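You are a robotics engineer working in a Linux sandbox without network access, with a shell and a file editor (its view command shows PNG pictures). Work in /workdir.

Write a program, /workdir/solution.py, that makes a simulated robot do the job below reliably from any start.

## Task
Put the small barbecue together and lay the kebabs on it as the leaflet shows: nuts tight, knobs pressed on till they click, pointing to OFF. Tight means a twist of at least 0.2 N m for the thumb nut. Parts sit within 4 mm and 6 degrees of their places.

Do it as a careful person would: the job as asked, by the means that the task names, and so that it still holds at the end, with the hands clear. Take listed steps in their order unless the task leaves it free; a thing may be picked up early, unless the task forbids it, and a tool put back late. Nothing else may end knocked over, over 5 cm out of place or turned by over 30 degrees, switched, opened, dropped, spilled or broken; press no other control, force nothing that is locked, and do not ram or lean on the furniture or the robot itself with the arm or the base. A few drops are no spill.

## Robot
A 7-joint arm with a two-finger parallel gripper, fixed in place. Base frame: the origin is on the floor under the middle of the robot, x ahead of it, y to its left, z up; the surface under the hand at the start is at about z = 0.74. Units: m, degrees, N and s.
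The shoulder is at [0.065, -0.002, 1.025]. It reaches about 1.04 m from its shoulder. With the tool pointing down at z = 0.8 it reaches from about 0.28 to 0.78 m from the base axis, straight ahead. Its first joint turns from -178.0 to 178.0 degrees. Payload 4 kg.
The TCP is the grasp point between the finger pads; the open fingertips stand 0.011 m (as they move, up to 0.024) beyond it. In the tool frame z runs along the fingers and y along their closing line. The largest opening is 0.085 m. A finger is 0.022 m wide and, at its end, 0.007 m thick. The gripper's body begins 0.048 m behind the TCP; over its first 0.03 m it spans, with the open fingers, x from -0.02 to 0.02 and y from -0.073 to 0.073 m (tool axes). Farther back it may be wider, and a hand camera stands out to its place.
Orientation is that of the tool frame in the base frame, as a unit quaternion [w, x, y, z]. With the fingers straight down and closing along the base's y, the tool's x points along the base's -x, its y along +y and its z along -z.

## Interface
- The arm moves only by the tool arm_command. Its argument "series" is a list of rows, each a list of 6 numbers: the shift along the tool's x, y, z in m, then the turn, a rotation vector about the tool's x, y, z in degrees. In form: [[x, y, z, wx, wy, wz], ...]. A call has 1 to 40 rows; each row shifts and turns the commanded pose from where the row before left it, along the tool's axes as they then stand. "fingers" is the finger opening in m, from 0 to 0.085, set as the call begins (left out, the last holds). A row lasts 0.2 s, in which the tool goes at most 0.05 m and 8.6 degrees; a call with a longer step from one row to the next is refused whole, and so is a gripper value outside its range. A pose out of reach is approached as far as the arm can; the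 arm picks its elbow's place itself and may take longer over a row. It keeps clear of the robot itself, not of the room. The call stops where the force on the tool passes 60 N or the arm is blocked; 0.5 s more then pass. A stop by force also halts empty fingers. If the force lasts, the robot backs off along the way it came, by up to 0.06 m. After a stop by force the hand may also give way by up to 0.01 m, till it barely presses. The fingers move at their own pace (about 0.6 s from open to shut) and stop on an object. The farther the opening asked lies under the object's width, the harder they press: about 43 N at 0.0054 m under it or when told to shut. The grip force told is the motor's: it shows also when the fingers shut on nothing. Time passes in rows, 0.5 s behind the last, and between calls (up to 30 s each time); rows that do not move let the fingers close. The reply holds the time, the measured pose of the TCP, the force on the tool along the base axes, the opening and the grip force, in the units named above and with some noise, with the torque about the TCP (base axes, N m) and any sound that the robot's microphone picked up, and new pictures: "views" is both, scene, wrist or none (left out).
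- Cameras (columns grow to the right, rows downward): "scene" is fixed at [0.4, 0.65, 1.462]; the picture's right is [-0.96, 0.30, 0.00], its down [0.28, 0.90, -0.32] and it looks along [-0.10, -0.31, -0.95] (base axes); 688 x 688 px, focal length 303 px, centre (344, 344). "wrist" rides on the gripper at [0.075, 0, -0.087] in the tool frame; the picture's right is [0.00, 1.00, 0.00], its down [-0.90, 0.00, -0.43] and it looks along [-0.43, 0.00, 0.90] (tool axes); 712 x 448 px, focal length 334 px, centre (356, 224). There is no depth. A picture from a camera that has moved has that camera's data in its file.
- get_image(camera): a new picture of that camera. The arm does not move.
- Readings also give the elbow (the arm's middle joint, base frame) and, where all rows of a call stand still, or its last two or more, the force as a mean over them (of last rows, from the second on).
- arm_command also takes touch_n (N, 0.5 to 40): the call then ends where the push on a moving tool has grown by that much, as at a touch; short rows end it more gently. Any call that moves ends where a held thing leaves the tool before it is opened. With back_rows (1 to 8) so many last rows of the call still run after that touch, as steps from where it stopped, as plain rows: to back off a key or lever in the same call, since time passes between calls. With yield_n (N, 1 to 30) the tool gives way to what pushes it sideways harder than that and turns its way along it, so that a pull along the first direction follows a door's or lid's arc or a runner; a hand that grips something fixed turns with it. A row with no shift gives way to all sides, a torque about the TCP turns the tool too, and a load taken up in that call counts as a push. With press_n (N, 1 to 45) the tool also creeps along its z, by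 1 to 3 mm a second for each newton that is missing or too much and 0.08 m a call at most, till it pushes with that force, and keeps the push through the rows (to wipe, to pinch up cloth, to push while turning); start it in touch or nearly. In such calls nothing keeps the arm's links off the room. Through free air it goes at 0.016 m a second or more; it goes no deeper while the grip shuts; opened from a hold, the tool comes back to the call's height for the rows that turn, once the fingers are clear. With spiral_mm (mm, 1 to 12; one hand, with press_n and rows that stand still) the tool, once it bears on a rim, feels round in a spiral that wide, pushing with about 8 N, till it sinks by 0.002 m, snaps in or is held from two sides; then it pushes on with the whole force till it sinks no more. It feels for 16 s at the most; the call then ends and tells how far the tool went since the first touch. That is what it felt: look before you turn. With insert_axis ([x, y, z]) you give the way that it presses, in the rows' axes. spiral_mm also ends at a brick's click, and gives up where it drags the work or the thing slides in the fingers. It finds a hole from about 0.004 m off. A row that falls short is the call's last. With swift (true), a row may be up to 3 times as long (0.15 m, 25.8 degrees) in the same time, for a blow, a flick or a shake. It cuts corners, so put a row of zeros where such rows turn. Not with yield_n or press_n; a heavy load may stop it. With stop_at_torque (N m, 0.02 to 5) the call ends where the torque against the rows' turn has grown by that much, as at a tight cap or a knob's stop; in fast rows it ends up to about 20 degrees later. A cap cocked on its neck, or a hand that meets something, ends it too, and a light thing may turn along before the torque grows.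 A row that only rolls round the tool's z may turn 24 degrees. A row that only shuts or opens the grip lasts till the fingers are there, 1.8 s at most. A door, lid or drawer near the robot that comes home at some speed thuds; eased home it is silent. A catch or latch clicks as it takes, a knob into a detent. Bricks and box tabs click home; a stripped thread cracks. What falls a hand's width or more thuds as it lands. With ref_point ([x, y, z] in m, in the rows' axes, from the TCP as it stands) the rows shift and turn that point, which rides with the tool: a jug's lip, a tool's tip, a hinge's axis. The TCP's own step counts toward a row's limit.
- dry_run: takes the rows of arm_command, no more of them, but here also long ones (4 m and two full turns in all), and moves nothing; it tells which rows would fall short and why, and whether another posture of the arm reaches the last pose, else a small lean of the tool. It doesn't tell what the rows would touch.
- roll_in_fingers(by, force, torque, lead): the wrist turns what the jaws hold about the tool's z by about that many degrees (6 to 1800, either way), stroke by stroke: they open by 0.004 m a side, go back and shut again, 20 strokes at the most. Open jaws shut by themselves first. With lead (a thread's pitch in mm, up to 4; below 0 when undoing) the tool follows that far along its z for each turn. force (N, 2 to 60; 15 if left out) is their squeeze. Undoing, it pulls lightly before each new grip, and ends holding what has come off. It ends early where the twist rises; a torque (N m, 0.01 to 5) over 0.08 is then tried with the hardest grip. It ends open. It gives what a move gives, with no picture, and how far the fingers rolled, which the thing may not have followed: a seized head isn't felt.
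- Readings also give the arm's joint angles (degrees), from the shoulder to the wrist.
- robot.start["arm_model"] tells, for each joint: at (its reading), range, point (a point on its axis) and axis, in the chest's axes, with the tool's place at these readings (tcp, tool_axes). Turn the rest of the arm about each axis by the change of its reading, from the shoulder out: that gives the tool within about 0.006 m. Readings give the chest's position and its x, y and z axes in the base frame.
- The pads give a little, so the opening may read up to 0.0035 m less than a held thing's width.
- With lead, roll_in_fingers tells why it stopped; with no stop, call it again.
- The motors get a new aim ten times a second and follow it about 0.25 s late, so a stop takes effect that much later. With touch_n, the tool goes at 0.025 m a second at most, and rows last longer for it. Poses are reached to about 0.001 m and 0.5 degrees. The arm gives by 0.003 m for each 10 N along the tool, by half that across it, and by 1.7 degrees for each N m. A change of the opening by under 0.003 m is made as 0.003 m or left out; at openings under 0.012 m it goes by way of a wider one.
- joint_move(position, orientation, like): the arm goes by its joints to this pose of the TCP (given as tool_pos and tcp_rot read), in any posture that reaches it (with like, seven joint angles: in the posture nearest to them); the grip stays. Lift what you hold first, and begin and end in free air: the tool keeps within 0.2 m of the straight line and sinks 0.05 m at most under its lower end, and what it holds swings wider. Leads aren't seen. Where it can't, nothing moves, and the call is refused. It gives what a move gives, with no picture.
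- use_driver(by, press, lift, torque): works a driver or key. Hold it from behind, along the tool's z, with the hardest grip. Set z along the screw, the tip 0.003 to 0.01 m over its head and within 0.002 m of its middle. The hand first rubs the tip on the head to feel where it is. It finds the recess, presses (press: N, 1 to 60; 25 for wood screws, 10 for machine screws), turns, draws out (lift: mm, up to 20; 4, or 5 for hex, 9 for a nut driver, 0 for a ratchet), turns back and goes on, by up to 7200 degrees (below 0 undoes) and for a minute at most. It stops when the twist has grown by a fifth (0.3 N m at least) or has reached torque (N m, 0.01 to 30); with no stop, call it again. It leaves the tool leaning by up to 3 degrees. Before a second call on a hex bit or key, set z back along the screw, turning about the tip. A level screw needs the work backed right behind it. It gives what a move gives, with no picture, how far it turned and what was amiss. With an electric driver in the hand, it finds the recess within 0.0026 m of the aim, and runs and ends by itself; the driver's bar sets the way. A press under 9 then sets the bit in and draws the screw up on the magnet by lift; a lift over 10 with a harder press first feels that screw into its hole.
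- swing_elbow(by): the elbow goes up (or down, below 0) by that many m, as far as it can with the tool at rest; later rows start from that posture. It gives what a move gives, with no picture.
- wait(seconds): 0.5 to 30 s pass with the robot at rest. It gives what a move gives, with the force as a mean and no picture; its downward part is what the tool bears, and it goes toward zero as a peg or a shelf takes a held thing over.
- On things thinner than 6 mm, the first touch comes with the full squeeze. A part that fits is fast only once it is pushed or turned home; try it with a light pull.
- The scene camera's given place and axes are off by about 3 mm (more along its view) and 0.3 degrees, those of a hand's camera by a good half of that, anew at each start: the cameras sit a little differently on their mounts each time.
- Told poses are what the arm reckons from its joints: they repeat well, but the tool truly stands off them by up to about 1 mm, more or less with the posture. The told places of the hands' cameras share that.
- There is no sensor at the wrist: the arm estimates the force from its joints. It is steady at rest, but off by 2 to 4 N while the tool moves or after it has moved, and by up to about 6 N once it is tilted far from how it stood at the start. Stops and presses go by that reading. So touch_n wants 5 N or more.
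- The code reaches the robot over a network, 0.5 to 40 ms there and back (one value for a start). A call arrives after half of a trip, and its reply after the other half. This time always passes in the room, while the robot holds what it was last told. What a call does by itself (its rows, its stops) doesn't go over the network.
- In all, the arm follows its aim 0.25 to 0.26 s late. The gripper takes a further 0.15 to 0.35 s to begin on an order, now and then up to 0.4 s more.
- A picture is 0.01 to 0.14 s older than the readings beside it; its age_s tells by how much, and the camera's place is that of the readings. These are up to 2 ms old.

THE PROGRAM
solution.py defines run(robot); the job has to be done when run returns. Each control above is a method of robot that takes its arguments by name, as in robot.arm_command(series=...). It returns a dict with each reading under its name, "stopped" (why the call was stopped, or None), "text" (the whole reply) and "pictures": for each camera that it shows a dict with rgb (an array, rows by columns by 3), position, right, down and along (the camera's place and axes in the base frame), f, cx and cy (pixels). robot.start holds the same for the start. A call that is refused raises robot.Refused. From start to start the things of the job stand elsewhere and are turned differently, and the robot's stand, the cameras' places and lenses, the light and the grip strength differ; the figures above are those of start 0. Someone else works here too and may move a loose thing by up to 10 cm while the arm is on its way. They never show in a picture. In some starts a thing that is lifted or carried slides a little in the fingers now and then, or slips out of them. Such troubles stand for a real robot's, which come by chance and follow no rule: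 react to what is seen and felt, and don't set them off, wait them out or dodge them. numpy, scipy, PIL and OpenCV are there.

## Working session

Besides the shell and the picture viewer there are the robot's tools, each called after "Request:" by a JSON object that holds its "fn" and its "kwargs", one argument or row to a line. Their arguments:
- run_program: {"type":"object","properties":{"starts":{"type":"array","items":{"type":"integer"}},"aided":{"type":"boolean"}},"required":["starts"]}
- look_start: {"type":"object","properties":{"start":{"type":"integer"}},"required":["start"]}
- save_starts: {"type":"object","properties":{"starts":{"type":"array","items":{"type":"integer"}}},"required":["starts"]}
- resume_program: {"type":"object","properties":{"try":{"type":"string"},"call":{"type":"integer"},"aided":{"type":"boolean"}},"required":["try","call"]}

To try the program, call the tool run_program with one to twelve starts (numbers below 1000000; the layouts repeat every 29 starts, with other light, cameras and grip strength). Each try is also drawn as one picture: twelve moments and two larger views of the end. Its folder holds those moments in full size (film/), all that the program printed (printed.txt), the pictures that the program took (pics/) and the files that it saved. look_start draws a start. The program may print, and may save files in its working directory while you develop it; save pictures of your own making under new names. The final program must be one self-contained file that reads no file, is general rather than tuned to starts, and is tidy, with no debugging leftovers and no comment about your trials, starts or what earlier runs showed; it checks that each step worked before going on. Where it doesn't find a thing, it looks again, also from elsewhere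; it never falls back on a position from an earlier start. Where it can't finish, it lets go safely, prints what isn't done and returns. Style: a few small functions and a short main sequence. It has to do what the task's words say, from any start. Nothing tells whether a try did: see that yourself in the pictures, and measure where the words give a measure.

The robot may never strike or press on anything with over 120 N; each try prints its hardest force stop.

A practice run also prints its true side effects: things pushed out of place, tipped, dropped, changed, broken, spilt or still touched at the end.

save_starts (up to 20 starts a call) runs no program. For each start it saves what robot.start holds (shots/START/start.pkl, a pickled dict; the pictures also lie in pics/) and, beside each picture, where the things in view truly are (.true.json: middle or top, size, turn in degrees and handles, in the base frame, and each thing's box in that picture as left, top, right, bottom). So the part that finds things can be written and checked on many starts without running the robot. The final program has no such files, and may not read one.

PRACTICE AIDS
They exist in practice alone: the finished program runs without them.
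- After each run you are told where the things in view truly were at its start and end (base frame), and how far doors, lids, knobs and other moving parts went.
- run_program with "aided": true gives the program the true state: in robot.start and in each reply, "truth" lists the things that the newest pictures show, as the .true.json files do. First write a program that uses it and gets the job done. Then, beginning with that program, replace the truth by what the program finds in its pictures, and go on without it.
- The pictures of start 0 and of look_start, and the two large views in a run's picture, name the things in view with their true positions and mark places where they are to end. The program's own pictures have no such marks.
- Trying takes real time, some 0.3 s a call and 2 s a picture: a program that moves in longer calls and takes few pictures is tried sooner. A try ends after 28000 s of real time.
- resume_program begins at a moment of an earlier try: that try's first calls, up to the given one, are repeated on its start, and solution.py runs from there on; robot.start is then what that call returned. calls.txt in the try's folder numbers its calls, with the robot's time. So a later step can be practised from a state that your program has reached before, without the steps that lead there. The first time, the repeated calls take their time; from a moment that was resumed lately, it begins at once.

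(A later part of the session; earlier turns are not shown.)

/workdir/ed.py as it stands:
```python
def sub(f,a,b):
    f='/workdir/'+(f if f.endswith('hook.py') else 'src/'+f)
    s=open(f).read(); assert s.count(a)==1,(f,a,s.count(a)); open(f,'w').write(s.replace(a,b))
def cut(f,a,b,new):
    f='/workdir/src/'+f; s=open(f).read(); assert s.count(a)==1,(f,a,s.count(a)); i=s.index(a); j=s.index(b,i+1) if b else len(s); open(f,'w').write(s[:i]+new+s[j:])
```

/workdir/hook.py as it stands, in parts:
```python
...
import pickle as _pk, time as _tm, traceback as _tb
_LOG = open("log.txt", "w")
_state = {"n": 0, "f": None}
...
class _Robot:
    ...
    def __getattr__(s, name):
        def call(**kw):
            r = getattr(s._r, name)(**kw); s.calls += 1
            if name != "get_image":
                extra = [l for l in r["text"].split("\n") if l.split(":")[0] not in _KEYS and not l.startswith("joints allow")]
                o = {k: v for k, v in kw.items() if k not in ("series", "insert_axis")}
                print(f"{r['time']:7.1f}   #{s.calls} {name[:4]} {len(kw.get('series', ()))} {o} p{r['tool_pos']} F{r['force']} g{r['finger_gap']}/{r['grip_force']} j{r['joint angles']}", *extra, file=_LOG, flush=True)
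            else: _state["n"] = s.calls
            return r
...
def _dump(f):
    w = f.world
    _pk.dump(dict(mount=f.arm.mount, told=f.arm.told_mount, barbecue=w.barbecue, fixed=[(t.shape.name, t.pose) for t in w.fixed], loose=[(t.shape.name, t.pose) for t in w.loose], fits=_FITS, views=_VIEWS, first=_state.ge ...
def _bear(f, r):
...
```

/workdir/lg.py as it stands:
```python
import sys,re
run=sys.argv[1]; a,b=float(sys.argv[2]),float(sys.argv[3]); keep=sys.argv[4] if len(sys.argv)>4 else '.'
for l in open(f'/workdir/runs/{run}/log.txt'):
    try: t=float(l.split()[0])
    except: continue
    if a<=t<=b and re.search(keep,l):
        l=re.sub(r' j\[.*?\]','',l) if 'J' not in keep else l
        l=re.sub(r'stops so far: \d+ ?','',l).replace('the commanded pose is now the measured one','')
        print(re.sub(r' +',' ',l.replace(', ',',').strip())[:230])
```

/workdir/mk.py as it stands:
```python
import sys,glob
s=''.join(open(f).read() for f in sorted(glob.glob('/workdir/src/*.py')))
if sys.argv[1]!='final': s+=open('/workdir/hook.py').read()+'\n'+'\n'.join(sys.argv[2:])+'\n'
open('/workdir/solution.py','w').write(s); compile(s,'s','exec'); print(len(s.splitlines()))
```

```bash
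cd /workdir && grep -h -B3 -A6 "left the tool" runs/014_start43/log.txt runs/014_start53/log.txt | sed -E 's/ j\[[^]]*\]//; s/, /,/g' | cut -c1-220; python3 - <<'EOF'
import json,glob
print(open(sorted(glob.glob('/workdir/shots/*/pics/*scene*.true.json'))[0]).read()[:1500])
EOF
```

```text
  133.3   #72 arm_ 2 {} p[0.3905,0.4589,0.7942] F[0.1,-0.6,1.7] g0.0611/0.0
  135.2   #73 arm_ 7 {'touch_n': 10} p[0.3905,0.4584,0.7644] F[0.0,-1.5,0.4] g0.0611/0.0
  137.1   #74 arm_ 5 {'fingers': 0.0} p[0.3905,0.4584,0.7647] F[-1.0,-1.2,1.6] g0.0499/45.4
  138.8   #75 arm_ 6 {} p[0.3907,0.4586,0.7847] F[-2.7,0.5,1.0] g0.039/1.4 stopped in row 6: the held thing left the tool; the commanded pose is now the measured one
  138.8 inspect
  138.8 SETBACK in inspect it slipped out of the jaws
  138.8 SETBACK in pick it slipped out of the jaws
  138.8 recover left flame cover
  140.9   #76 arm_ 5 {'fingers': 0.061} p[0.3907,0.4587,0.7849] F[0.1,-0.3,1.3] g0.0611/0.0
  142.8   #77 arm_ 7 {} p[0.391,0.4588,0.8655] F[-0.5,-0.8,1.4] g0.0611/0.0
--
  189.7      fit 115 flame cover [-0.5,0.1,-1.1,0.4,-0.1,0.0] 0.99
  189.7      fit 115 flame cover [-0.4,0.2,-1.4,0.8,-0.3,0.0] 1.0
  189.7 line_up right flame cover
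  191.2   #116 arm_ 18 {} p[0.5202,0.4131,0.8754] F[-1.7,-1.7,1.7] g0.0349/2.6 stopped in row 4: the held thing left the tool; the commanded pose is now the measured one
  191.2 SETBACK in line_up stopped in row 4: the held thing left the tool; the commanded pose is now the measured one
  191.2 recover right flame cover
  193.7   #117 arm_ 5 {'fingers': 0.061} p[0.5204,0.4131,0.8757] F[-1.6,-1.7,1.8] g0.0608/0.1
  195.6   #118 arm_ 7 {} p[0.5203,0.4126,0.9556] F[-1.3,-1.0,1.0] g0.0608/0.0
  197.6   #119 arm_ 5 {'fingers': 0.085} p[0.5203,0.4126,0.9556] F[-1.3,-1.0,1.0] g0.0851/0.0
  197.6 pick right flame cover
  197.6 find right flame cover
--
  527.3   #225 arm_ 2 {} p[0.3032,0.0803,0.7982] F[-2.6,0.1,0.6] g0.0368/0.1
  529.4   #226 arm_ 8 {'touch_n': 10} p[0.3025,0.0809,0.7678] F[-0.8,-0.5,1.6] g0.0368/0.0
  531.4   #227 arm_ 5 {'fingers': 0.0} p[0.3025,0.081,0.7679] F[-0.6,-0.3,1.7] g0.0259/46.0
  532.8   #228 arm_ 5 {} p[0.3031,0.0807,0.788] F[0.6,-0.6,0.8] g0.0/36.6 stopped in row 5: the held thing left the tool; the commanded pose is now the measured one
  532.8 inspect
  532.8 SETBACK in inspect it slipped out of the jaws
  532.8 SETBACK in pick it slipped out of the jaws
  532.8 recover back right thumb nut
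  534.9   #229 arm_ 5 {'fingers': 0.037} p[0.3031,0.0807,0.788] F[0.6,-0.4,0.8] g0.0368/0.0
  536.8   #230 arm_ 7 {} p[0.3028,0.081,0.8685] F[0.8,0.4,0.1] g0.0368/0.1
--
  178.1      fit 99 flame cover [-0.4,0.1,-0.7,0.2,0.3,-0.0] 0.93
  178.1      fit 99 flame cover [-0.4,0.1,-0.9,0.3,0.3,-0.1] 0.93
  178.1 line_up right flame cover
  180.3   #100 arm_ 19 {} p[0.5268,0.4821,0.9046] F[-1.8,0.7,2.1] g0.0245/2.6 heard: thud stopped in row 8: the held thing left the tool; the commanded pose is now the measured one
  180.3 SETBACK in line_up stopped in row 8: the held thing left the tool; the commanded pose is now the measured one
  180.3 recover right flame cover
  182.6   #101 arm_ 5 {'fingers': 0.061} p[0.5268,0.4819,0.905] F[-1.7,0.2,1.9] g0.0609/0.1
  184.6   #102 arm_ 7 {} p[0.5268,0.4819,0.9847] F[-2.0,1.0,0.9] g0.0609/0.0
  186.5   #103 arm_ 5 {'fingers': 0.085} p[0.5268,0.4819,0.9848] F[-2.0,1.0,0.9] g0.0848/0.0
  186.5 pick right flame cover
  186.5 find right flame cover
{"time_s": 0.0, "things": [{"name": "burner tube", "centre": [0.206, 0.519, 0.75], "size": [0.02, 0.159, 0.02], "yaw": 141.0, "tilt": 0, "foot_top_z": [0.74, 0.76], "box": [389, 334, 417, 398]}, {"name": "flame cover", "centre": [0.164, 0.64, 0.754], "size": [0.05, 0.159, 0.027], "yaw": -33.0, "tilt": 0, "foot_top_z": [0.74, 0.767], "box": [421, 373, 456, 446]}, {"name": "burner tube", "centre": [0.072, 0.47, 0.75], "size": [0.02, 0.159, 0.02], "yaw": -38.0, "tilt": 0, "foot_top_z": [0.74, 0.76], "box": [433, 303, 459, 362]}, {"name": "flame cover", "centre": [0.327, 0.713, 0.754], "size": [0.05, 0.159, 0.027], "yaw": -33.0, "tilt": 0, "foot_top_z": [0.74, 0.767], "box": [364, 424, 403, 505]}, {"name": "skewer rail", "centre": [-0.057, 0.62, 0.755], "size": [0.304, 0.022, 0.03], "yaw": -97.0, "tilt":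 0, "foot_top_z": [0.74, 0.77], "box": [494, 316, 547, 438]}, {"name": "skewer rail", "centre": [0.058, 0.577, 0.755], "size": [0.304, 0.022, 0.03], "yaw": 56.0, "tilt": 0, "foot_top_z": [0.74, 0.77], "box": [453, 315, 482, 434]}, {"name": "lamb kebab", "centre": [0.741, 0.135, 0.756], "size": [0.026, 0.292, 0.024], "yaw": -32.0, "tilt": 0, "foot_top_z": [0.744, 0.768], "box": [134, 242, 188, 340]}, {"name": "lamb kebab", "centre": [0.653, 0.19, 0.756], "size": [0.026, 0.292, 0.024], "yaw": -32.0, "tilt": 0, "foot_top_z": [0.744, 0.768], "box": [173, 250, 223, 350]}, {"name": "chicken kebab", "centre": [0.785, 0.107, 0.756], "size": [0.026, 0.292, 0.024], "yaw": -32.0, "tilt": 0, 
```

```bash
cd /workdir && python3 - <<'EOF'
from ed import *
sub('hook.py','r = getattr(s._r, name)(**kw); s.calls += 1\n','r = getattr(s._r, name)(**kw); s.calls += 1\n            if name == "get_image" and r.get("truth"): _TRUTH[s.calls] = r["truth"]\n')
sub('hook.py','_LOG = open("log.txt", "w")','_LOG = open("log.txt", "w"); _TRUTH = {}')
sub('hook.py','first=_state.get("first")','first=_state.get("first"), truth=_TRUTH')
EOF
python3 mk.py dev
```

```text
1503
```

Request:
{"fn": "run_program", "kwargs": {
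  "starts": [60,62,64,65,66,71,75,77,78,79,80,84],
  "aided": true
}}

```text
start 60: the program ran to its end; ended at 1228 s after 324 calls; force stops 0; side effects: sg knob1 is still touched; picture: runs/015_start60/film.png
truly, at the start (base frame, m): burner tube middle [0.141, 0.435, 0.75], turned -40.0 degrees; flame cover middle [0.314, 0.567, 0.754], turned -46.0 degrees; burner tube middle [0.204, 0.407, 0.75], turned -49.0 degrees; flame cover middle [0.534, 0.484, 0.754], turned -146.0 degrees; skewer rail middle [0.158, 0.616, 0.755], turned 31.0 degrees; skewer rail middle [0.197, 0.556, 0.755], turned 39.0 degrees; lamb kebab middle [0.71, -0.072, 0.756], turned -37.0 degrees; lamb kebab middle [0.627, -0.009, 0.756], turned -37.0 degrees; chicken kebab middle [0.752, -0.103, 0.756], turned -37.0 degrees; chicken kebab middle [0.669, -0.04, 0.756], turned -37.0 degrees; gas knob middle [0.318, 0.119, 0.75], turned 0.0 degrees; gas knob middle [0.429, 0.034, 0.75], turned 3.0 degrees; thumb nut middle [0.271, 0.187, 0.748], turned 4.0 degrees; thumb nut middle [0.22, 0.222, 0.748], turned 124.0 degrees; thumb nut middle [0.616, 0.36, 0.748], turned -49.0 degrees; thumb nut middle [0.653, 0.156, 0.748], turned 126.0 degrees
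truly, at the end (base frame, m): flame cover middle [0.424, 0.326, 0.804], turned -51.0 degrees; flame cover middle [0.501, 0.231, 0.804], turned 129.0 degrees; skewer rail middle [0.39, 0.22, 0.84], turned -51.0 degrees; skewer rail middle [0.534, 0.336, 0.84], turned -51.0 degrees; lamb kebab middle [0.71, -0.072, 0.756], turned -37.0 degrees; lamb kebab middle [0.627, -0.009, 0.756], turned -37.0 degrees; chicken kebab middle [0.752, -0.103, 0.756], turned -37.0 degrees; chicken kebab middle [0.669, -0.04, 0.756], turned -37.0 degrees; gas knob middle [0.318, 0.119, 0.75], turned 0.0 degrees; gas knob middle [0.317, 0.24, 1.056], turned -50.0 degrees; thumb nut middle [0.303, 0.327, 0.837], turned 38.0 degrees; thumb nut middle [0.621, 0.229, 0.837], turned 61.0 degrees; thumb nut middle [0.448, 0.444, 0.837], turned -11.0 degrees; thumb nut middle [0.477, 0.113, 0.837], turned 158.0 degrees
gas knob, left: it has slid too far in the jaws
gas knob, left: no free spot to set it down
gas knob, left: no free spot to set it down
gas knob, left: no free spot to set it down
gas knob, left: no free spot to set it down
gas knob, left: no free spot to set it down
gas knob, left: no free spot to set it down
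gas knob, left: no free spot to set it down
Stopped: the left gas knob could not be fitted. Not done: left gas knob, right gas knob, outer left lamb kebab, inner left lamb kebab, inner right chicken kebab, outer right chicken kebab
sim 1228.5 real 1897 cpu 123 MB 285

start 62: the program ran to its end; ended at 1434 s after 491 calls; force stops 0; side effects: none; picture: runs/015_start62/film.png
truly, at the start (base frame, m): burner tube middle [0.48, 0.269, 0.75], turned -93.0 degrees; flame cover middle [0.669, 0.28, 0.754], turned -90.0 degrees; burner tube middle [0.551, 0.512, 0.75], turned -63.0 degrees; flame cover middle [0.599, 0.191, 0.754], turned 104.0 degrees; skewer rail middle [0.541, 0.426, 0.755], turned 0.0 degrees; skewer rail middle [0.681, 0.344, 0.755], turned -3.0 degrees; lamb kebab middle [0.574, -0.492, 0.756], turned -103.0 degrees; lamb kebab middle [0.598, -0.39, 0.756], turned -103.0 degrees; chicken kebab middle [0.562, -0.542, 0.756], turned -103.0 degrees; chicken kebab middle [0.586, -0.441, 0.756], turned -103.0 degrees; gas knob middle [0.39, -0.072, 0.75], turned -12.0 degrees; gas knob middle [0.587, -0.271, 0.75], turned -148.0 degrees; thumb nut middle [0.368, 0.082, 0.748], turned -61.0 degrees; thumb nut middle [0.365, 0.197, 0.748], turned 109.0 degrees; thumb nut middle [0.378, -0.265, 0.748], turned -46.0 degrees
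truly, at the end (base frame, m): flame cover middle [0.587, 0.024, 0.804], turned -93.0 degrees; flame cover middle [0.58, -0.1, 0.804], turned 87.0 degrees; skewer rail middle [0.49, -0.034, 0.84], turned -93.0 degrees; skewer rail middle [0.676, -0.043, 0.84], turned -93.0 degrees; lamb kebab middle [0.553, 0.038, 0.844], turned -93.0 degrees; lamb kebab middle [0.549, -0.011, 0.844], turned -93.0 degrees; chicken kebab middle [0.547, -0.112, 0.844], turned -93.0 degrees; chicken kebab middle [0.546, -0.062, 0.844], turned -93.0 degrees; gas knob middle [0.442, -0.094, 0.793], turned -91.0 degrees; gas knob middle [0.448, 0.03, 0.793], turned -93.0 degrees; thumb nut middle [0.496, 0.104, 0.837], turned -34.0 degrees; thumb nut middle [0.682, 0.095, 0.837], turned 74.0 degrees; thumb nut middle [0.669, -0.181, 0.837], turned -66.0 degrees; thumb nut middle [0.483, -0.172, 0.837], turned -91.0 degrees
sim 1433.8 real 2165 cpu 44 MB 289

start 64: the program ran to its end; ended at 1467 s after 529 calls; force stops 0; side effects: none; picture: runs/015_start64/film.png
truly, at the start (base frame, m): burner tube middle [0.339, 0.177, 0.75], turned 46.0 degrees; flame cover middle [0.557, 0.106, 0.754], turned -73.0 degrees; burner tube middle [0.295, 0.021, 0.75], turned 124.0 degrees; flame cover middle [0.629, -0.083, 0.754], turned 3.0 degrees; skewer rail middle [0.47, 0.333, 0.755], turned 158.0 degrees; skewer rail middle [0.637, 0.208, 0.755], turned 172.0 degrees; lamb kebab middle [0.473, -0.61, 0.756], turned -97.0 degrees; lamb kebab middle [0.486, -0.507, 0.756], turned -97.0 degrees; chicken kebab middle [0.467, -0.662, 0.756], turned -97.0 degrees; chicken kebab middle [0.48, -0.558, 0.756], turned -97.0 degrees; gas knob middle [0.289, -0.373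, 0.75], turned -30.0 degrees; gas knob middle [0.263, -0.229, 0.75], turned -67.0 degrees; thumb nut middle [0.258, -0.12, 0.748], turned 105.0 degrees; thumb nut middle [0.412, 0.013, 0.748], turned -144.0 degrees; thumb nut middle [0.588, -0.398, 0.748], turned -101.0 degrees; thumb nut middle [0.629, -0.278, 0.748], turned -92.0 degrees
truly, at the end (base frame, m): flame cover middle [0.454, -0.149, 0.804], turned -90.0 degrees; flame cover middle [0.455, -0.273, 0.804], turned 90.0 degrees; skewer rail middle [0.361, -0.211, 0.84], turned 90.0 degrees; skewer rail middle [0.547, -0.211, 0.84], turned 90.0 degrees; lamb kebab middle [0.42, -0.136, 0.844], turned -90.0 degrees; lamb kebab middle [0.419, -0.186, 0.844], turned -90.0 degrees; chicken kebab middle [0.42, -0.285, 0.844], turned -90.0 degrees; chicken kebab middle [0.42, -0.236, 0.844], turned -90.0 degrees; gas knob middle [0.316, -0.149, 0.793], turned -92.0 degrees; gas knob middle [0.316, -0.273, 0.793], turned -90.0 degrees; thumb nut middle [0.361, -0.349, 0.837], turned -177.0 degrees; thumb nut middle [0.361, -0.073, 0.837], turned 122.0 degrees; thumb nut middle [0.547, -0.349, 0.837], turned -119.0 degrees; thumb nut middle [0.547, -0.073, 0.837], turned -95.0 degrees
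sim 1466.7 real 2188 cpu 45 MB 345

start 65: the program ran to its end; ended at 1498 s after 516 calls; force stops 0; side effects: none; picture: runs/015_start65/film.png
truly, at the start (base frame, m): burner tube middle [0.207, 0.597, 0.75], turned -53.0 degrees; flame cover middle [0.27, 0.778, 0.754], turned -46.0 degrees; burner tube middle [0.295, 0.576, 0.75], turned -48.0 degrees; flame cover middle [0.486, 0.647, 0.754], turned -75.0 degrees; skewer rail middle [0.105, 0.785, 0.755], turned -139.0 degrees; skewer rail middle [0.203, 0.645, 0.755], turned 35.0 degrees; lamb kebab middle [0.739, 0.004, 0.756], turned -69.0 degrees; lamb kebab middle [0.702, 0.101, 0.756], turned -69.0 degrees; chicken kebab middle [0.758, -0.045, 0.756], turned -69.0 degrees; chicken kebab middle [0.721, 0.052, 0.756], turned -69.0 degrees; gas knob middle [0.416, 0.16, 0.75], turned 16.0 degrees; gas knob middle [0.344, 0.224, 0.75], turned -144.0 degrees; thumb nut middle [0.364, 0.548, 0.748], turned -59.0 degrees; thumb nut middle [0.244, 0.394, 0.748], turned -139.0 degrees; thumb nut middle [0.686, 0.374, 0.748], turned -160.0 degrees; thumb nut middle [0.529, 0.127, 0.748], turned 149.0 degrees
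truly, at the end (base frame, m): flame cover middle [0.517, 0.323, 0.804], turned -55.0 degrees; flame cover middle [0.446, 0.423, 0.804], turned -55.0 degrees; skewer rail middle [0.405, 0.319, 0.84], turned -55.0 degrees; skewer rail middle [0.557, 0.426, 0.84], turned 125.0 degrees; lamb kebab middle [0.41, 0.414, 0.844], turned -55.0 degrees; lamb kebab middle [0.439, 0.373, 0.844], turned -55.0 degrees; chicken kebab middle [0.495, 0.291, 0.844], turned -55.0 degrees; chicken kebab middle [0.466, 0.332, 0.844], turned -55.0 degrees; gas knob middle [0.332, 0.344, 0.793], turned -54.0 degrees; gas knob middle [0.404, 0.242, 0.793], turned -57.0 degrees; thumb nut middle [0.636, 0.313, 0.837], turned 171.0 degrees; thumb nut middle [0.325, 0.432, 0.837], turned -47.0 degrees; thumb nut middle [0.484, 0.206, 0.837], turned -161.0 degrees; thumb nut middle [0.477, 0.539, 0.837], turned -120.0 degrees
sim 1497.7 real 2256 cpu 47 MB 342

start 66: the program ran to its end; ended at 1491 s after 522 calls; force stops 0; side effects: none; picture: runs/015_start66/film.png
truly, at the start (base frame, m): burner tube middle [0.216, 0.467, 0.75], turned -41.0 degrees; flame cover middle [0.377, 0.556, 0.754], turned -61.0 degrees; burner tube middle [0.196, 0.348, 0.75], turned 106.0 degrees; flame cover middle [0.394, 0.461, 0.754], turned -54.0 degrees; skewer rail middle [0.249, 0.58, 0.755], turned -143.0 degrees; skewer rail middle [0.438, 0.425, 0.755], turned -147.0 degrees; lamb kebab middle [0.767, -0.13, 0.756], turned -45.0 degrees; lamb kebab middle [0.694, -0.056, 0.756], turned -45.0 degrees; chicken kebab middle [0.804, -0.167, 0.756], turned -45.0 degrees; chicken kebab middle [0.73, -0.093, 0.756], turned -45.0 degrees; gas knob middle [0.346, 0.033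, 0.75], turned -160.0 degrees; gas knob middle [0.451, -0.003, 0.75], turned 46.0 degrees; thumb nut middle [0.243, 0.23, 0.748], turned -66.0 degrees; thumb nut middle [0.595, 0.326, 0.748], turned -157.0 degrees; thumb nut middle [0.491, -0.055, 0.748], turned 33.0 degrees; thumb nut middle [0.674, 0.044, 0.748], turned 38.0 degrees
truly, at the end (base frame, m): flame cover middle [0.515, 0.174, 0.804], turned -55.0 degrees; flame cover middle [0.444, 0.276, 0.804], turned -55.0 degrees; skewer rail middle [0.555, 0.277, 0.84], turned 125.0 degrees; skewer rail middle [0.403, 0.171, 0.84], turned 125.0 degrees; lamb kebab middle [0.408, 0.266, 0.844], turned -55.0 degrees; lamb kebab middle [0.437, 0.226, 0.844], turned -55.0 degrees; chicken kebab middle [0.495, 0.144, 0.844], turned -55.0 degrees; chicken kebab middle [0.466, 0.184, 0.844], turned -55.0 degrees; gas knob middle [0.331, 0.196, 0.793], turned -56.0 degrees; gas knob middle [0.402, 0.094, 0.793], turned -54.0 degrees; thumb nut middle [0.324, 0.284, 0.837], turned 28.0 degrees; thumb nut middle [0.482, 0.058, 0.837], turned 135.0 degrees; thumb nut middle [0.635, 0.165, 0.837], turned 28.0 degrees; thumb nut middle [0.476, 0.391, 0.837], turned 104.0 degrees
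burner tube, right: it slipped out of the jaws
flame cover, right: stopped in row 5: the held thing left the tool; the commanded pose is now the measured one
sim 1490.6 real 2236 cpu 46 MB 340

start 71: the program ran to its end; ended at 1438 s after 502 calls; force stops 0; side effects: none; picture: runs/015_start71/film.png
truly, at the start (base frame, m): burner tube middle [0.392, 0.239, 0.75], turned -97.0 degrees; flame cover middle [0.71, -0.036, 0.754], turned -173.0 degrees; burner tube middle [0.378, 0.14, 0.75], turned -49.0 degrees; flame cover middle [0.613, 0.153, 0.754], turned -100.0 degrees; skewer rail middle [0.581, 0.43, 0.755], turned -168.0 degrees; skewer rail middle [0.646, 0.301, 0.755], turned 13.0 degrees; lamb kebab middle [0.492, -0.531, 0.756], turned -101.0 degrees; lamb kebab middle [0.511, -0.429, 0.756], turned -101.0 degrees; chicken kebab middle [0.483, -0.583, 0.756], turned -101.0 degrees; chicken kebab middle [0.502, -0.48, 0.756], turned -101.0 degrees; gas knob middle [0.734, -0.28, 0.75], turned 157.0 degrees; gas knob middle [0.603, -0.316, 0.75], turned -140.0 degrees; thumb nut middle [0.311, -0.108, 0.748], turned -55.0 degrees; thumb nut middle [0.425, 0.328, 0.748], turned -136.0 degrees; thumb nut middle [0.67, -0.18, 0.748], turned 107.0 degrees; thumb nut middle [0.355, -0.238, 0.748], turned 108.0 degrees
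truly, at the end (base frame, m): flame cover middle [0.523, -0.014, 0.804], turned -89.0 degrees; flame cover middle [0.526, -0.138, 0.804], turned -88.0 degrees; skewer rail middle [0.431, -0.079, 0.84], turned 92.0 degrees; skewer rail middle [0.617, -0.075, 0.84], turned -88.0 degrees; lamb kebab middle [0.487, -0.003, 0.844], turned -89.0 degrees; lamb kebab middle [0.488, -0.053, 0.844], turned -89.0 degrees; chicken kebab middle [0.491, -0.152, 0.844], turned -89.0 degrees; chicken kebab middle [0.491, -0.103, 0.844], turned -89.0 degrees; gas knob middle [0.387, -0.143, 0.793], turned -89.0 degrees; gas knob middle [0.384, -0.019, 0.793], turned -90.0 degrees; thumb nut middle [0.62, -0.213, 0.837], turned -95.0 degrees; thumb nut middle [0.613, 0.063, 0.837], turned -135.0 degrees; thumb nut middle [0.434, -0.217, 0.837], turned 64.0 degrees; thumb nut middle [0.427, 0.059, 0.837], turned -103.0 degrees
sim 1438.1 real 2143 cpu 44 MB 314

start 75: the program ran to its end; ended at 1452 s after 499 calls; force stops 0; side effects: none; picture: runs/015_start75/film.png
truly, at the start (base frame, m): burner tube middle [0.122, 0.464, 0.75], turned -39.0 degrees; flame cover middle [0.278, 0.564, 0.754], turned -42.0 degrees; burner tube middle [0.192, 0.341, 0.75], turned 40.0 degrees; flame cover middle [0.356, 0.509, 0.754], turned -46.0 degrees; skewer rail middle [0.112, 0.666, 0.755], turned 51.0 degrees; skewer rail middle [0.148, 0.567, 0.755], turned 46.0 degrees; lamb kebab middle [0.751, -0.031, 0.756], turned -45.0 degrees; lamb kebab middle [0.677, 0.042, 0.756], turned -45.0 degrees; chicken kebab middle [0.788, -0.067, 0.756], turned -45.0 degrees; chicken kebab middle [0.714, 0.005, 0.756], turned -45.0 degrees; gas knob middle [0.448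, 0.069, 0.75], turned 71.0 degrees; gas knob middle [0.506, 0.008, 0.75], turned 141.0 degrees; thumb nut middle [0.229, 0.375, 0.748], turned -177.0 degrees; thumb nut middle [0.184, 0.259, 0.748], turned 5.0 degrees; thumb nut middle [0.706, 0.271, 0.748], turned 39.0 degrees; thumb nut middle [0.575, 0.418, 0.748], turned 72.0 degrees
truly, at the end (base frame, m): flame cover middle [0.418, 0.347, 0.804], turned -47.0 degrees; flame cover middle [0.502, 0.256, 0.804], turned -47.0 degrees; skewer rail middle [0.528, 0.365, 0.84], turned -47.0 degrees; skewer rail middle [0.393, 0.238, 0.84], turned -47.0 degrees; lamb kebab middle [0.384, 0.332, 0.844], turned -47.0 degrees; lamb kebab middle [0.418, 0.296, 0.844], turned -47.0 degrees; chicken kebab middle [0.486, 0.223, 0.844], turned -47.0 degrees; chicken kebab middle [0.453, 0.26, 0.844], turned -47.0 degrees; gas knob middle [0.402, 0.161, 0.793], turned -44.0 degrees; gas knob middle [0.317, 0.252, 0.793], turned -47.0 degrees; thumb nut middle [0.298, 0.338, 0.837], turned 134.0 degrees; thumb nut middle [0.433, 0.465, 0.837], turned 22.0 degrees; thumb nut middle [0.622, 0.264, 0.837], turned 13.0 degrees; thumb nut middle [0.487, 0.137, 0.837], turned -18.0 degrees
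sim 1451.6 real 2134 cpu 48 MB 322

start 77: the program ran to its end; ended at 1479 s after 512 calls; force stops 0; side effects: none; picture: runs/015_start77/film.png
truly, at the start (base frame, m): burner tube middle [0.61, 0.4, 0.75], turned 83.0 degrees; flame cover middle [0.568, 0.496, 0.754], turned -76.0 degrees; burner tube middle [0.372, 0.408, 0.75], turned -82.0 degrees; flame cover middle [0.398, 0.659, 0.754], turned 109.0 degrees; skewer rail middle [0.438, 0.588, 0.755], turned 14.0 degrees; skewer rail middle [0.505, 0.538, 0.755], turned 14.0 degrees; lamb kebab middle [0.663, -0.286, 0.756], turned -73.0 degrees; lamb kebab middle [0.632, -0.187, 0.756], turned -73.0 degrees; chicken kebab middle [0.679, -0.336, 0.756], turned -73.0 degrees; chicken kebab middle [0.648, -0.236, 0.756], turned -73.0 degrees; gas knob middle [0.425, -0.034, 0.75], turned -71.0 degrees; gas knob middle [0.524, -0.054, 0.75], turned -149.0 degrees; thumb nut middle [0.489, 0.416, 0.748], turned 59.0 degrees; thumb nut middle [0.294, 0.481, 0.748], turned 87.0 degrees; thumb nut middle [0.747, 0.176, 0.748], turned -103.0 degrees; thumb nut middle [0.437, -0.084, 0.748], turned 92.0 degrees
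truly, at the end (base frame, m): flame cover middle [0.602, 0.107, 0.804], turned -76.0 degrees; flame cover middle [0.573, 0.226, 0.804], turned 104.0 degrees; skewer rail middle [0.497, 0.145, 0.84], turned 104.0 degrees; skewer rail middle [0.678, 0.188, 0.84], turned 104.0 degrees; lamb kebab middle [0.536, 0.23, 0.844], turned -76.0 degrees; lamb kebab middle [0.549, 0.183, 0.844], turned -76.0 degrees; chicken kebab middle [0.571, 0.086, 0.844], turned -76.0 degrees; chicken kebab middle [0.559, 0.134, 0.844], turned -76.0 degrees; gas knob middle [0.438, 0.194, 0.793], turned -76.0 degrees; gas knob middle [0.468, 0.073, 0.793], turned -76.0 degrees; thumb nut middle [0.711, 0.055, 0.837], turned -1.0 degrees; thumb nut middle [0.645, 0.323, 0.837], turned 66.0 degrees; thumb nut middle [0.53, 0.01, 0.837], turned -154.0 degrees; thumb nut middle [0.464, 0.278, 0.837], turned -168.0 degrees
burner tube, right: stopped in row 7: the held thing left the tool; the commanded pose is now the measured one
sim 1479.3 real 2208 cpu 45 MB 279

start 78: the program ran to its end; ended at 138 s after 66 calls; force stops 0; side effects: sg burner1 is still touched; picture: runs/015_start78/film.png
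truly, at the start (base frame, m): burner tube middle [0.432, 0.207, 0.75], turned -101.0 degrees; flame cover middle [0.634, 0.174, 0.754], turned -87.0 degrees; burner tube middle [0.452, 0.146, 0.75], turned -83.0 degrees; flame cover middle [0.625, 0.057, 0.754], turned 75.0 degrees; skewer rail middle [0.456, 0.405, 0.755], turned -150.0 degrees; skewer rail middle [0.536, 0.252, 0.755], turned -3.0 degrees; lamb kebab middle [0.423, -0.599, 0.756], turned -112.0 degrees; lamb kebab middle [0.461, -0.502, 0.756], turned -112.0 degrees; chicken kebab middle [0.404, -0.647, 0.756], turned -112.0 degrees; chicken kebab middle [0.442, -0.55, 0.756], turned -112.0 degrees; gas knob middle [0.269, -0.251, 0.75], turned 74.0 degrees; gas knob middle [0.324, 0.041, 0.75], turned 162.0 degrees; thumb nut middle [0.259, -0.128, 0.748], turned 67.0 degrees; thumb nut middle [0.393, 0.053, 0.748], turned -3.0 degrees; thumb nut middle [0.36, -0.372, 0.748], turned 166.0 degrees; thumb nut middle [0.639, -0.337, 0.748], turned -166.0 degrees
truly, at the end (base frame, m): burner tube middle [0.432, 0.207, 0.75], turned -101.0 degrees; flame cover middle [0.634, 0.174, 0.754], turned -87.0 degrees; burner tube middle [0.494, -0.1, 1.059], turned -94.0 degrees; flame cover middle [0.625, 0.057, 0.754], turned 75.0 degrees; skewer rail middle [0.456, 0.405, 0.755], turned -150.0 degrees; skewer rail middle [0.536, 0.252, 0.755], turned -3.0 degrees; lamb kebab middle [0.423, -0.599, 0.756], turned -112.0 degrees; lamb kebab middle [0.461, -0.502, 0.756], turned -112.0 degrees; chicken kebab middle [0.404, -0.647, 0.756], turned -112.0 degrees; chicken kebab middle [0.442, -0.55, 0.756], turned -112.0 degrees; gas knob middle [0.269, -0.251, 0.75], turned 74.0 degrees; gas knob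 middle [0.324, 0.041, 0.75], turned 162.0 degrees; thumb nut middle [0.259, -0.128, 0.748], turned 67.0 degrees; thumb nut middle [0.393, 0.053, 0.748], turned -3.0 degrees; thumb nut middle [0.36, -0.372, 0.748], turned 166.0 degrees; thumb nut middle [0.639, -0.337, 0.748], turned -166.0 degrees
burner tube, left: it has slid too far in the jaws
burner tube, left: no free spot to set it down
burner tube, left: no free spot to set it down
burner tube, left: no free spot to set it down
burner tube, left: no free spot to set it down
burner tube, left: no free spot to set it down
burner tube, left: no free spot to set it down
burner tube, left: no free spot to set it down
Stopped: the left burner tube could not be fitted. Not done: left burner tube, right burner tube, left flame cover, right flame cover, back skewer rail, front skewer rail, back left thumb nut, back right thumb nut, front left thumb nut, front right thumb nut, left gas knob, right gas knob, outer left lamb kebab, inner left lamb kebab, inner right chicken kebab, outer right chicken kebab
sim 138.3 real 332 cpu 104 MB 250

start 79: the program ran to its end; ended at 1594 s after 578 calls; force stops 0; side effects: none; picture: runs/015_start79/film.png
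truly, at the start (base frame, m): burner tube middle [0.109, 0.55, 0.75], turned -37.0 degrees; flame cover middle [0.281, 0.664, 0.754], turned -56.0 degrees; burner tube middle [0.149, 0.505, 0.75], turned -50.0 degrees; flame cover middle [0.393, 0.631, 0.754], turned -54.0 degrees; skewer rail middle [0.088, 0.764, 0.755], turned -143.0 degrees; skewer rail middle [0.143, 0.704, 0.755], turned 27.0 degrees; lamb kebab middle [0.706, 0.018, 0.756], turned -57.0 degrees; lamb kebab middle [0.65, 0.106, 0.756], turned -57.0 degrees; chicken kebab middle [0.734, -0.026, 0.756], turned -57.0 degrees; chicken kebab middle [0.678, 0.062, 0.756], turned -57.0 degrees; gas knob middle [0.199, 0.361, 0.75], turned 99.0 degrees; gas knob middle [0.288, 0.234, 0.75], turned -175.0 degrees; thumb nut middle [0.46, 0.112, 0.748], turned -5.0 degrees; thumb nut middle [0.223, 0.465, 0.748], turned 127.0 degrees; thumb nut middle [0.551, 0.134, 0.748], turned 159.0 degrees; thumb nut middle [0.621, 0.205, 0.748], turned 95.0 degrees
truly, at the end (base frame, m): flame cover middle [0.406, 0.419, 0.804], turned -52.0 degrees; flame cover middle [0.482, 0.321, 0.804], turned -52.0 degrees; skewer rail middle [0.37, 0.313, 0.84], turned -52.0 degrees; skewer rail middle [0.517, 0.426, 0.84], turned 128.0 degrees; lamb kebab middle [0.372, 0.408, 0.844], turned -52.0 degrees; lamb kebab middle [0.401, 0.368, 0.844], turned -52.0 degrees; chicken kebab middle [0.462, 0.29, 0.844], turned -52.0 degrees; chicken kebab middle [0.432, 0.33, 0.844], turned -52.0 degrees; gas knob middle [0.297, 0.334, 0.793], turned -52.0 degrees; gas knob middle [0.373, 0.236, 0.793], turned -51.0 degrees; thumb nut middle [0.286, 0.421, 0.837], turned 22.0 degrees; thumb nut middle [0.456, 0.204, 0.837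], turned -40.0 degrees; thumb nut middle [0.432, 0.536, 0.837], turned -133.0 degrees; thumb nut middle [0.602, 0.319, 0.837], turned 92.0 degrees
burner tube, left: stopped in row 5: the held thing left the tool; the commanded pose is now the measured one
burner tube, left: it does not go into its seat
thumb nut, back left: it slipped out of the jaws
sim 1594.1 real 2333 cpu 56 MB 269

start 80: the program ran to its end; ended at 1457 s after 499 calls; force stops 0; side effects: none; picture: runs/015_start80/film.png
truly, at the start (base frame, m): burner tube middle [0.313, 0.376, 0.75], turned 95.0 degrees; flame cover middle [0.592, 0.422, 0.754], turned -80.0 degrees; burner tube middle [0.389, 0.259, 0.75], turned 170.0 degrees; flame cover middle [0.549, 0.321, 0.754], turned -74.0 degrees; skewer rail middle [0.414, 0.507, 0.755], turned 12.0 degrees; skewer rail middle [0.415, 0.457, 0.755], turned 12.0 degrees; lamb kebab middle [0.6, -0.308, 0.756], turned -83.0 degrees; lamb kebab middle [0.587, -0.205, 0.756], turned -83.0 degrees; chicken kebab middle [0.606, -0.359, 0.756], turned -83.0 degrees; chicken kebab middle [0.593, -0.256, 0.756], turned -83.0 degrees; gas knob middle [0.7, 0.085, 0.75], turned -144.0 degrees; gas knob middle [0.705, -0.092, 0.75], turned 118.0 degrees; thumb nut middle [0.277, 0.284, 0.748], turned -69.0 degrees; thumb nut middle [0.489, 0.607, 0.748], turned -60.0 degrees; thumb nut middle [0.386, -0.129, 0.748], turned -151.0 degrees; thumb nut middle [0.688, -0.441, 0.748], turned 165.0 degrees
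truly, at the end (base frame, m): flame cover middle [0.562, 0.014, 0.804], turned -78.0 degrees; flame cover middle [0.535, 0.135, 0.804], turned -77.0 degrees; skewer rail middle [0.457, 0.053, 0.84], turned -78.0 degrees; skewer rail middle [0.638, 0.094, 0.84], turned -78.0 degrees; lamb kebab middle [0.498, 0.14, 0.844], turned -77.0 degrees; lamb kebab middle [0.511, 0.091, 0.844], turned -78.0 degrees; chicken kebab middle [0.53, -0.006, 0.844], turned -77.0 degrees; chicken kebab middle [0.519, 0.042, 0.844], turned -78.0 degrees; gas knob middle [0.427, -0.016, 0.793], turned -80.0 degrees; gas knob middle [0.4, 0.105, 0.793], turned -77.0 degrees; thumb nut middle [0.609, 0.229, 0.837], turned -90.0 degrees; thumb nut middle [0.427, 0.189, 0.837], turned -80.0 degrees; thumb nut middle [0.669, -0.041, 0.837], turned -154.0 degrees; thumb nut middle [0.487, -0.081, 0.837], turned 164.0 degrees; kebab tray middle [0.596, -0.282, 0.746], turned -83.0 degrees
burner tube, left: it is no longer where it was
sim 1456.6 real 2208 cpu 44 MB 273

start 84: the program ran to its end; ended at 765 s after 369 calls; force stops 0; side effects: sg nut1 is still touched; picture: runs/015_start84/film.png
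truly, at the start (base frame, m): burner tube middle [0.478, 0.547, 0.75], turned -83.0 degrees; flame cover middle [0.77, 0.561, 0.754], turned -97.0 degrees; burner tube middle [0.486, 0.503, 0.75], turned -83.0 degrees; flame cover middle [0.591, 0.445, 0.754], turned 107.0 degrees; skewer rail middle [0.577, 0.736, 0.755], turned 165.0 degrees; skewer rail middle [0.644, 0.625, 0.755], turned 4.0 degrees; lamb kebab middle [0.71, -0.224, 0.756], turned -81.0 degrees; lamb kebab middle [0.693, -0.122, 0.756], turned -81.0 degrees; chicken kebab middle [0.718, -0.276, 0.756], turned -81.0 degrees; chicken kebab middle [0.701, -0.173, 0.756], turned -81.0 degrees; gas knob middle [0.549, 0.019, 0.75], turned -173.0 degrees; gas knob middle [0.721, -0.011, 0.75], turned -75.0 degrees; thumb nut middle [0.457, 0.289, 0.748], turned 41.0 degrees; thumb nut middle [0.463, 0.376, 0.748], turned 59.0 degrees; thumb nut middle [0.48, 0.084, 0.748], turned 151.0 degrees; thumb nut middle [0.477, 0.177, 0.748], turned 80.0 degrees
truly, at the end (base frame, m): flame cover middle [0.655, 0.292, 0.804], turned -83.0 degrees; flame cover middle [0.67, 0.17, 0.804], turned 98.0 degrees; skewer rail middle [0.57, 0.219, 0.84], turned -83.0 degrees; skewer rail middle [0.754, 0.244, 0.84], turned 98.0 degrees; lamb kebab middle [0.71, -0.224, 0.756], turned -81.0 degrees; lamb kebab middle [0.693, -0.122, 0.756], turned -81.0 degrees; chicken kebab middle [0.718, -0.276, 0.756], turned -81.0 degrees; chicken kebab middle [0.701, -0.173, 0.756], turned -81.0 degrees; gas knob middle [0.549, 0.019, 0.75], turned -173.0 degrees; gas knob middle [0.721, -0.011, 0.75], turned -75.0 degrees; thumb nut middle [0.457, 0.289, 0.748], turned 41.0 degrees; thumb nut middle [0.716, 0.365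, 1.05], turned 119.0 degrees; thumb nut middle [0.736, 0.38, 0.84], turned -68.0 degrees; thumb nut middle [0.477, 0.177, 0.748], turned 80.0 degrees; leaflet middle [1.031, 0.159, 0.873], turned -94.0 degrees
flame cover, right: it is no longer where it was
thumb nut, back left: it does not get tight
thumb nut, back left: it does not go into its seat
thumb nut, back left: it does not go into its seat
thumb nut, back left: it has slid too far in the jaws
thumb nut, back left: no free spot to set it down
thumb nut, back left: no free spot to set it down
thumb nut, back left: no free spot to set it down
thumb nut, back left: no free spot to set it down
Stopped: the back left thumb nut could not be fitted. Not done: back left thumb nut, back right thumb nut, front left thumb nut, front right thumb nut, left gas knob, right gas knob, outer left lamb kebab, inner left lamb kebab, inner right chicken kebab, outer right chicken kebab
sim 765.4 real 1351 cpu 89 MB 316
```

```bash
cd /workdir; python3 lg.py 015_start78 60 140 | cut -c1-170 | tail -32; echo; python3 lg.py 015_start60 1180 1230 | cut -c1-170 | head -34
```

```text
104.5 SETBACK in set_down no free spot to set it down
104.5 set_down left burner tube
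104.5 SETBACK in set_down no free spot to set it down
104.5 recover left burner tube
104.5 set_down left burner tube
104.5 SETBACK in set_down no free spot to set it down
104.5 set_down left burner tube
104.5 SETBACK in set_down no free spot to set it down
104.5 recover left burner tube
104.5 set_down left burner tube
104.5 SETBACK in set_down no free spot to set it down
104.5 set_down left burner tube
104.5 SETBACK in set_down no free spot to set it down
104.5 recover left burner tube
104.5 set_down left burner tube
104.5 SETBACK in set_down no free spot to set it down
104.5 set_down left burner tube
104.5 SETBACK in set_down no free spot to set it down
104.5 recover left burner tube
104.5 set_down left burner tube
104.5 SETBACK in set_down no free spot to set it down
104.5 set_down left burner tube
104.5 SETBACK in set_down no free spot to set it down
104.5 recover left burner tube
104.5 set_down left burner tube
104.5 SETBACK in set_down no free spot to set it down
104.5 set_down left burner tube
104.5 SETBACK in set_down no free spot to set it down
104.5 recover left burner tube
104.5 set_down left burner tube
104.5 SETBACK in set_down no free spot to set it down
138.3 #66 arm_ 16 {} p[0.4966,-0.1012,1.0696] F[-0.2,-0.8,-3.6] g0.0177/43.9

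1181.3 #313 arm_ 4 {} p[0.3167,0.2394,0.8263] F[-0.3,-0.7,0.5] g0.0319/36.4
1181.3 inspect
1181.3 fit 314 gas knob [-0.7,0.2,-0.4,-0.0,-0.6,0.3] 0.96
1181.3 fit 314 barbecue [-0.2,-0.1,0.4,0.0,0.0,0.0] 0.91
1182.4 #315 arm_ 2 {} p[0.318,0.2409,0.8278] F[0.8,-0.6,-0.3] g0.0319/36.9
1182.4 inspect
1182.4 fit 316 gas knob [-0.7,0.2,-0.4,-0.0,-0.5,0.4] 0.96
1182.4 fit 316 barbecue [0.3,-0.2,0.3,0.0,0.0,-0.0] 0.96
1182.4 insert
1184.0 #317 arm_ 6 {'touch_n': 8} p[0.318,0.241,0.8201] F[0.8,-0.3,0.9] g0.0319/36.5 stopped in row 4: the force on the tool changed by as much as was asked; the commande
1190.1 #318 arm_ 5 {'press_n': 8,'spiral_mm': 3} p[0.3157,0.2399,0.8108] F[1.7,-0.9,1.6] g0.0319/36.5 the tool went since the first touch: [-0.0024,-0.0013,-0.0092] stopp
1190.1 inspect
1190.1 fit 319 gas knob [-0.4,0.2,-0.0,0.1,-0.1,-0.4] 0.49
1190.1 fit 319 gas knob [1.5,0.4,3.3,0.9,-31.0,-0.6] 0.77
1190.1 SETBACK in insert it does not go into its seat
1191.4 #320 arm_ 3 {} p[0.3154,0.24,0.8269] F[1.0,0.1,-0.1] g0.0319/36.5
1191.4 line_up left gas knob
1193.8 #321 arm_ 9 {} p[0.3227,0.2454,0.8665] F[1.7,0.5,-1.2] g0.0319/37.0
1194.7 #322 arm_ 2 {} p[0.3231,0.245,0.8506] F[0.8,1.2,-0.7] g0.0319/36.8
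1194.7 inspect
1194.7 fit 323 gas knob [0.1,0.0,-0.1,0.0,-0.1,0.3] 0.58
1194.7 fit 323 gas knob [1.0,-0.5,0.2,-1.5,-0.5,0.1] 0.61
1194.7 fit 323 barbecue [-0.5,-0.2,0.5,0.0,0.0,0.0] 0.0
1194.7 SETBACK in line_up it has slid too far in the jaws
1194.7 recover left gas knob
1194.7 set_down left gas knob
1194.7 SETBACK in set_down no free spot to set it down
1194.7 set_down left gas knob
1194.7 SETBACK in set_down no free spot to set it down
1194.7 recover left gas knob
1194.7 set_down left gas knob
1194.7 SETBACK in set_down no free spot to set it down
1194.7 set_down left gas knob
1194.7 SETBACK in set_down no free spot to set it down
```

```bash
cd /workdir && grep -n "screw_down" runs/015_start84/log.txt; awk '/screw_down/{f=1} f{print; n++} n>22{exit}' runs/015_start84/log.txt | sed -E 's/, /,/g' | cut -c1-330
```

```text
313:  332.5 screw_down
327:  422.9 SETBACK in screw_down it does not get tight
  332.5 screw_down
  334.6   #198 arm_ 5 {'fingers': 0.034} p[0.7331,0.3777,0.8639] F[-1.9,0.1,-0.5] g0.0348/0.0 j[26.3,62.0,-5.4,40.0,1.9,60.6,8.8]
  336.0   #199 arm_ 4 {} p[0.7321,0.3778,0.8623] F[-0.9,0.1,-1.2] g0.0348/0.0 j[28.9,68.5,-2.0,24.2,2.0,75.1,-0.3]
  336.9   #200 arm_ 2 {} p[0.7321,0.3776,0.8625] F[-0.9,0.3,-1.2] g0.0348/0.0 j[28.9,68.5,-2.0,24.2,2.0,75.1,-0.3]
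  337.9   #201 arm_ 2 {} p[0.7321,0.378,0.8616] F[-0.3,1.1,-1.0] g0.0348/0.0 j[29.0,69.3,-1.9,22.3,2.1,76.6,-0.3]
  338.8   #202 arm_ 2 {} p[0.7319,0.3778,0.8626] F[-0.4,1.1,-1.5] g0.0348/0.0 j[29.0,69.3,-1.9,22.2,2.0,76.7,-0.3]
  408.5   #203 roll 0 {'by': 1800,'force': 15,'torque': 0.3,'lead': 1.0} p[0.7247,0.3731,0.8755] F[-0.3,0.1,-0.5] g0.0/33.4 j[30.0,66.3,4.3,26.5,-4.3,75.6,-87.7] fingers rolled: 438.0 strokes: 8 stopped: the grip shut on nothing
  410.6   #204 roll 0 {'by': 1800,'force': 15,'torque': 0.3,'lead': 1.0} p[0.7247,0.3731,0.8755] F[-0.3,0.2,-0.5] g0.0/33.7 j[30.0,66.3,4.3,26.5,-4.3,75.6,-87.7] fingers rolled: 0.0 strokes: 0 stopped: the jaws are shut,and hold nothing
  412.6   #205 roll 0 {'by': 1800,'force': 15,'torque': 0.3,'lead': 1.0} p[0.7247,0.3731,0.8755] F[-0.3,0.1,-0.5] g0.0/33.7 j[30.0,66.3,4.3,26.5,-4.3,75.6,-87.7] fingers rolled: 0.0 strokes: 0 stopped: the jaws are shut,and hold nothing
  414.7   #206 roll 0 {'by': 1800,'force': 15,'torque': 0.3,'lead': 1.0} p[0.7247,0.3731,0.8755] F[-0.5,0.2,-0.6] g0.0/33.6 j[30.0,66.3,4.3,26.5,-4.3,75.6,-87.7] fingers rolled: 0.0 strokes: 0 stopped: the jaws are shut,and hold nothing
  416.7   #207 roll 0 {'by': 1800,'force': 15,'torque': 0.3,'lead': 1.0} p[0.7247,0.3731,0.8755] F[-0.4,0.1,-0.5] g0.0/34.0 j[30.0,66.3,4.3,26.5,-4.3,75.6,-87.7] fingers rolled: 0.0 strokes: 0 stopped: the jaws are shut,and hold nothing
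  418.8   #208 roll 0 {'by': 1800,'force': 15,'torque': 0.3,'lead': 1.0} p[0.7247,0.3732,0.8755] F[-0.5,0.1,-0.7] g0.0/33.1 j[30.0,66.3,4.3,26.5,-4.3,75.6,-87.7] fingers rolled: 0.0 strokes: 0 stopped: the jaws are shut,and hold nothing
  420.8   #209 roll 0 {'by': 1800,'force': 15,'torque': 0.3,'lead': 1.0} p[0.7247,0.3732,0.8755] F[-0.5,0.1,-0.5] g0.0/33.7 j[30.0,66.3,4.3,26.5,-4.3,75.6,-87.7] fingers rolled: 0.0 strokes: 0 stopped: the jaws are shut,and hold nothing
  422.9   #210 roll 0 {'by': 1800,'force': 15,'torque': 0.3,'lead': 1.0} p[0.7247,0.3732,0.8755] F[-0.5,0.2,-0.5] g0.0/33.5 j[30.0,66.3,4.3,26.5,-4.3,75.6,-87.7] fingers rolled: 0.0 strokes: 0 stopped: the jaws are shut,and hold nothing
  422.9 SETBACK in screw_down it does not get tight
  422.9 recover back left thumb nut
  424.8   #211 arm_ 5 {'fingers': 0.034} p[0.7247,0.3731,0.8755] F[-0.4,0.3,-0.7] g0.034/0.1 j[30.0,66.3,4.3,26.5,-4.3,75.6,-87.7]
  426.8   #212 arm_ 7 {} p[0.7131,0.3654,0.9553] F[-0.1,-0.9,-1.1] g0.034/0.0 j[29.8,62.5,4.5,20.2,-4.3,85.6,-87.9]
  429.1   #213 arm_ 5 {'fingers': 0.085} p[0.713,0.3654,0.9552] F[-0.2,-1.0,-1.0] g0.0853/0.1 j[29.8,62.6,4.5,20.1,-4.3,85.6,-87.9]
  429.1 pick back left thumb nut
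  429.1 find back left thumb nut
  429.1   found [464.1,375.7,740.0,0.0,0.0,0.0] grasp [-3.8,-1.4,28.6,3.1,-17.8,19.8] 1.9
  434.0   #215 arm_ 16 {} p[0.4602,0.3741,0.9087] F[-3.6,0.6,-2.8] g0.0853/0.2 j[43.1,30.0,-6.7,96.7,19.2,38.8,-41.9]
```

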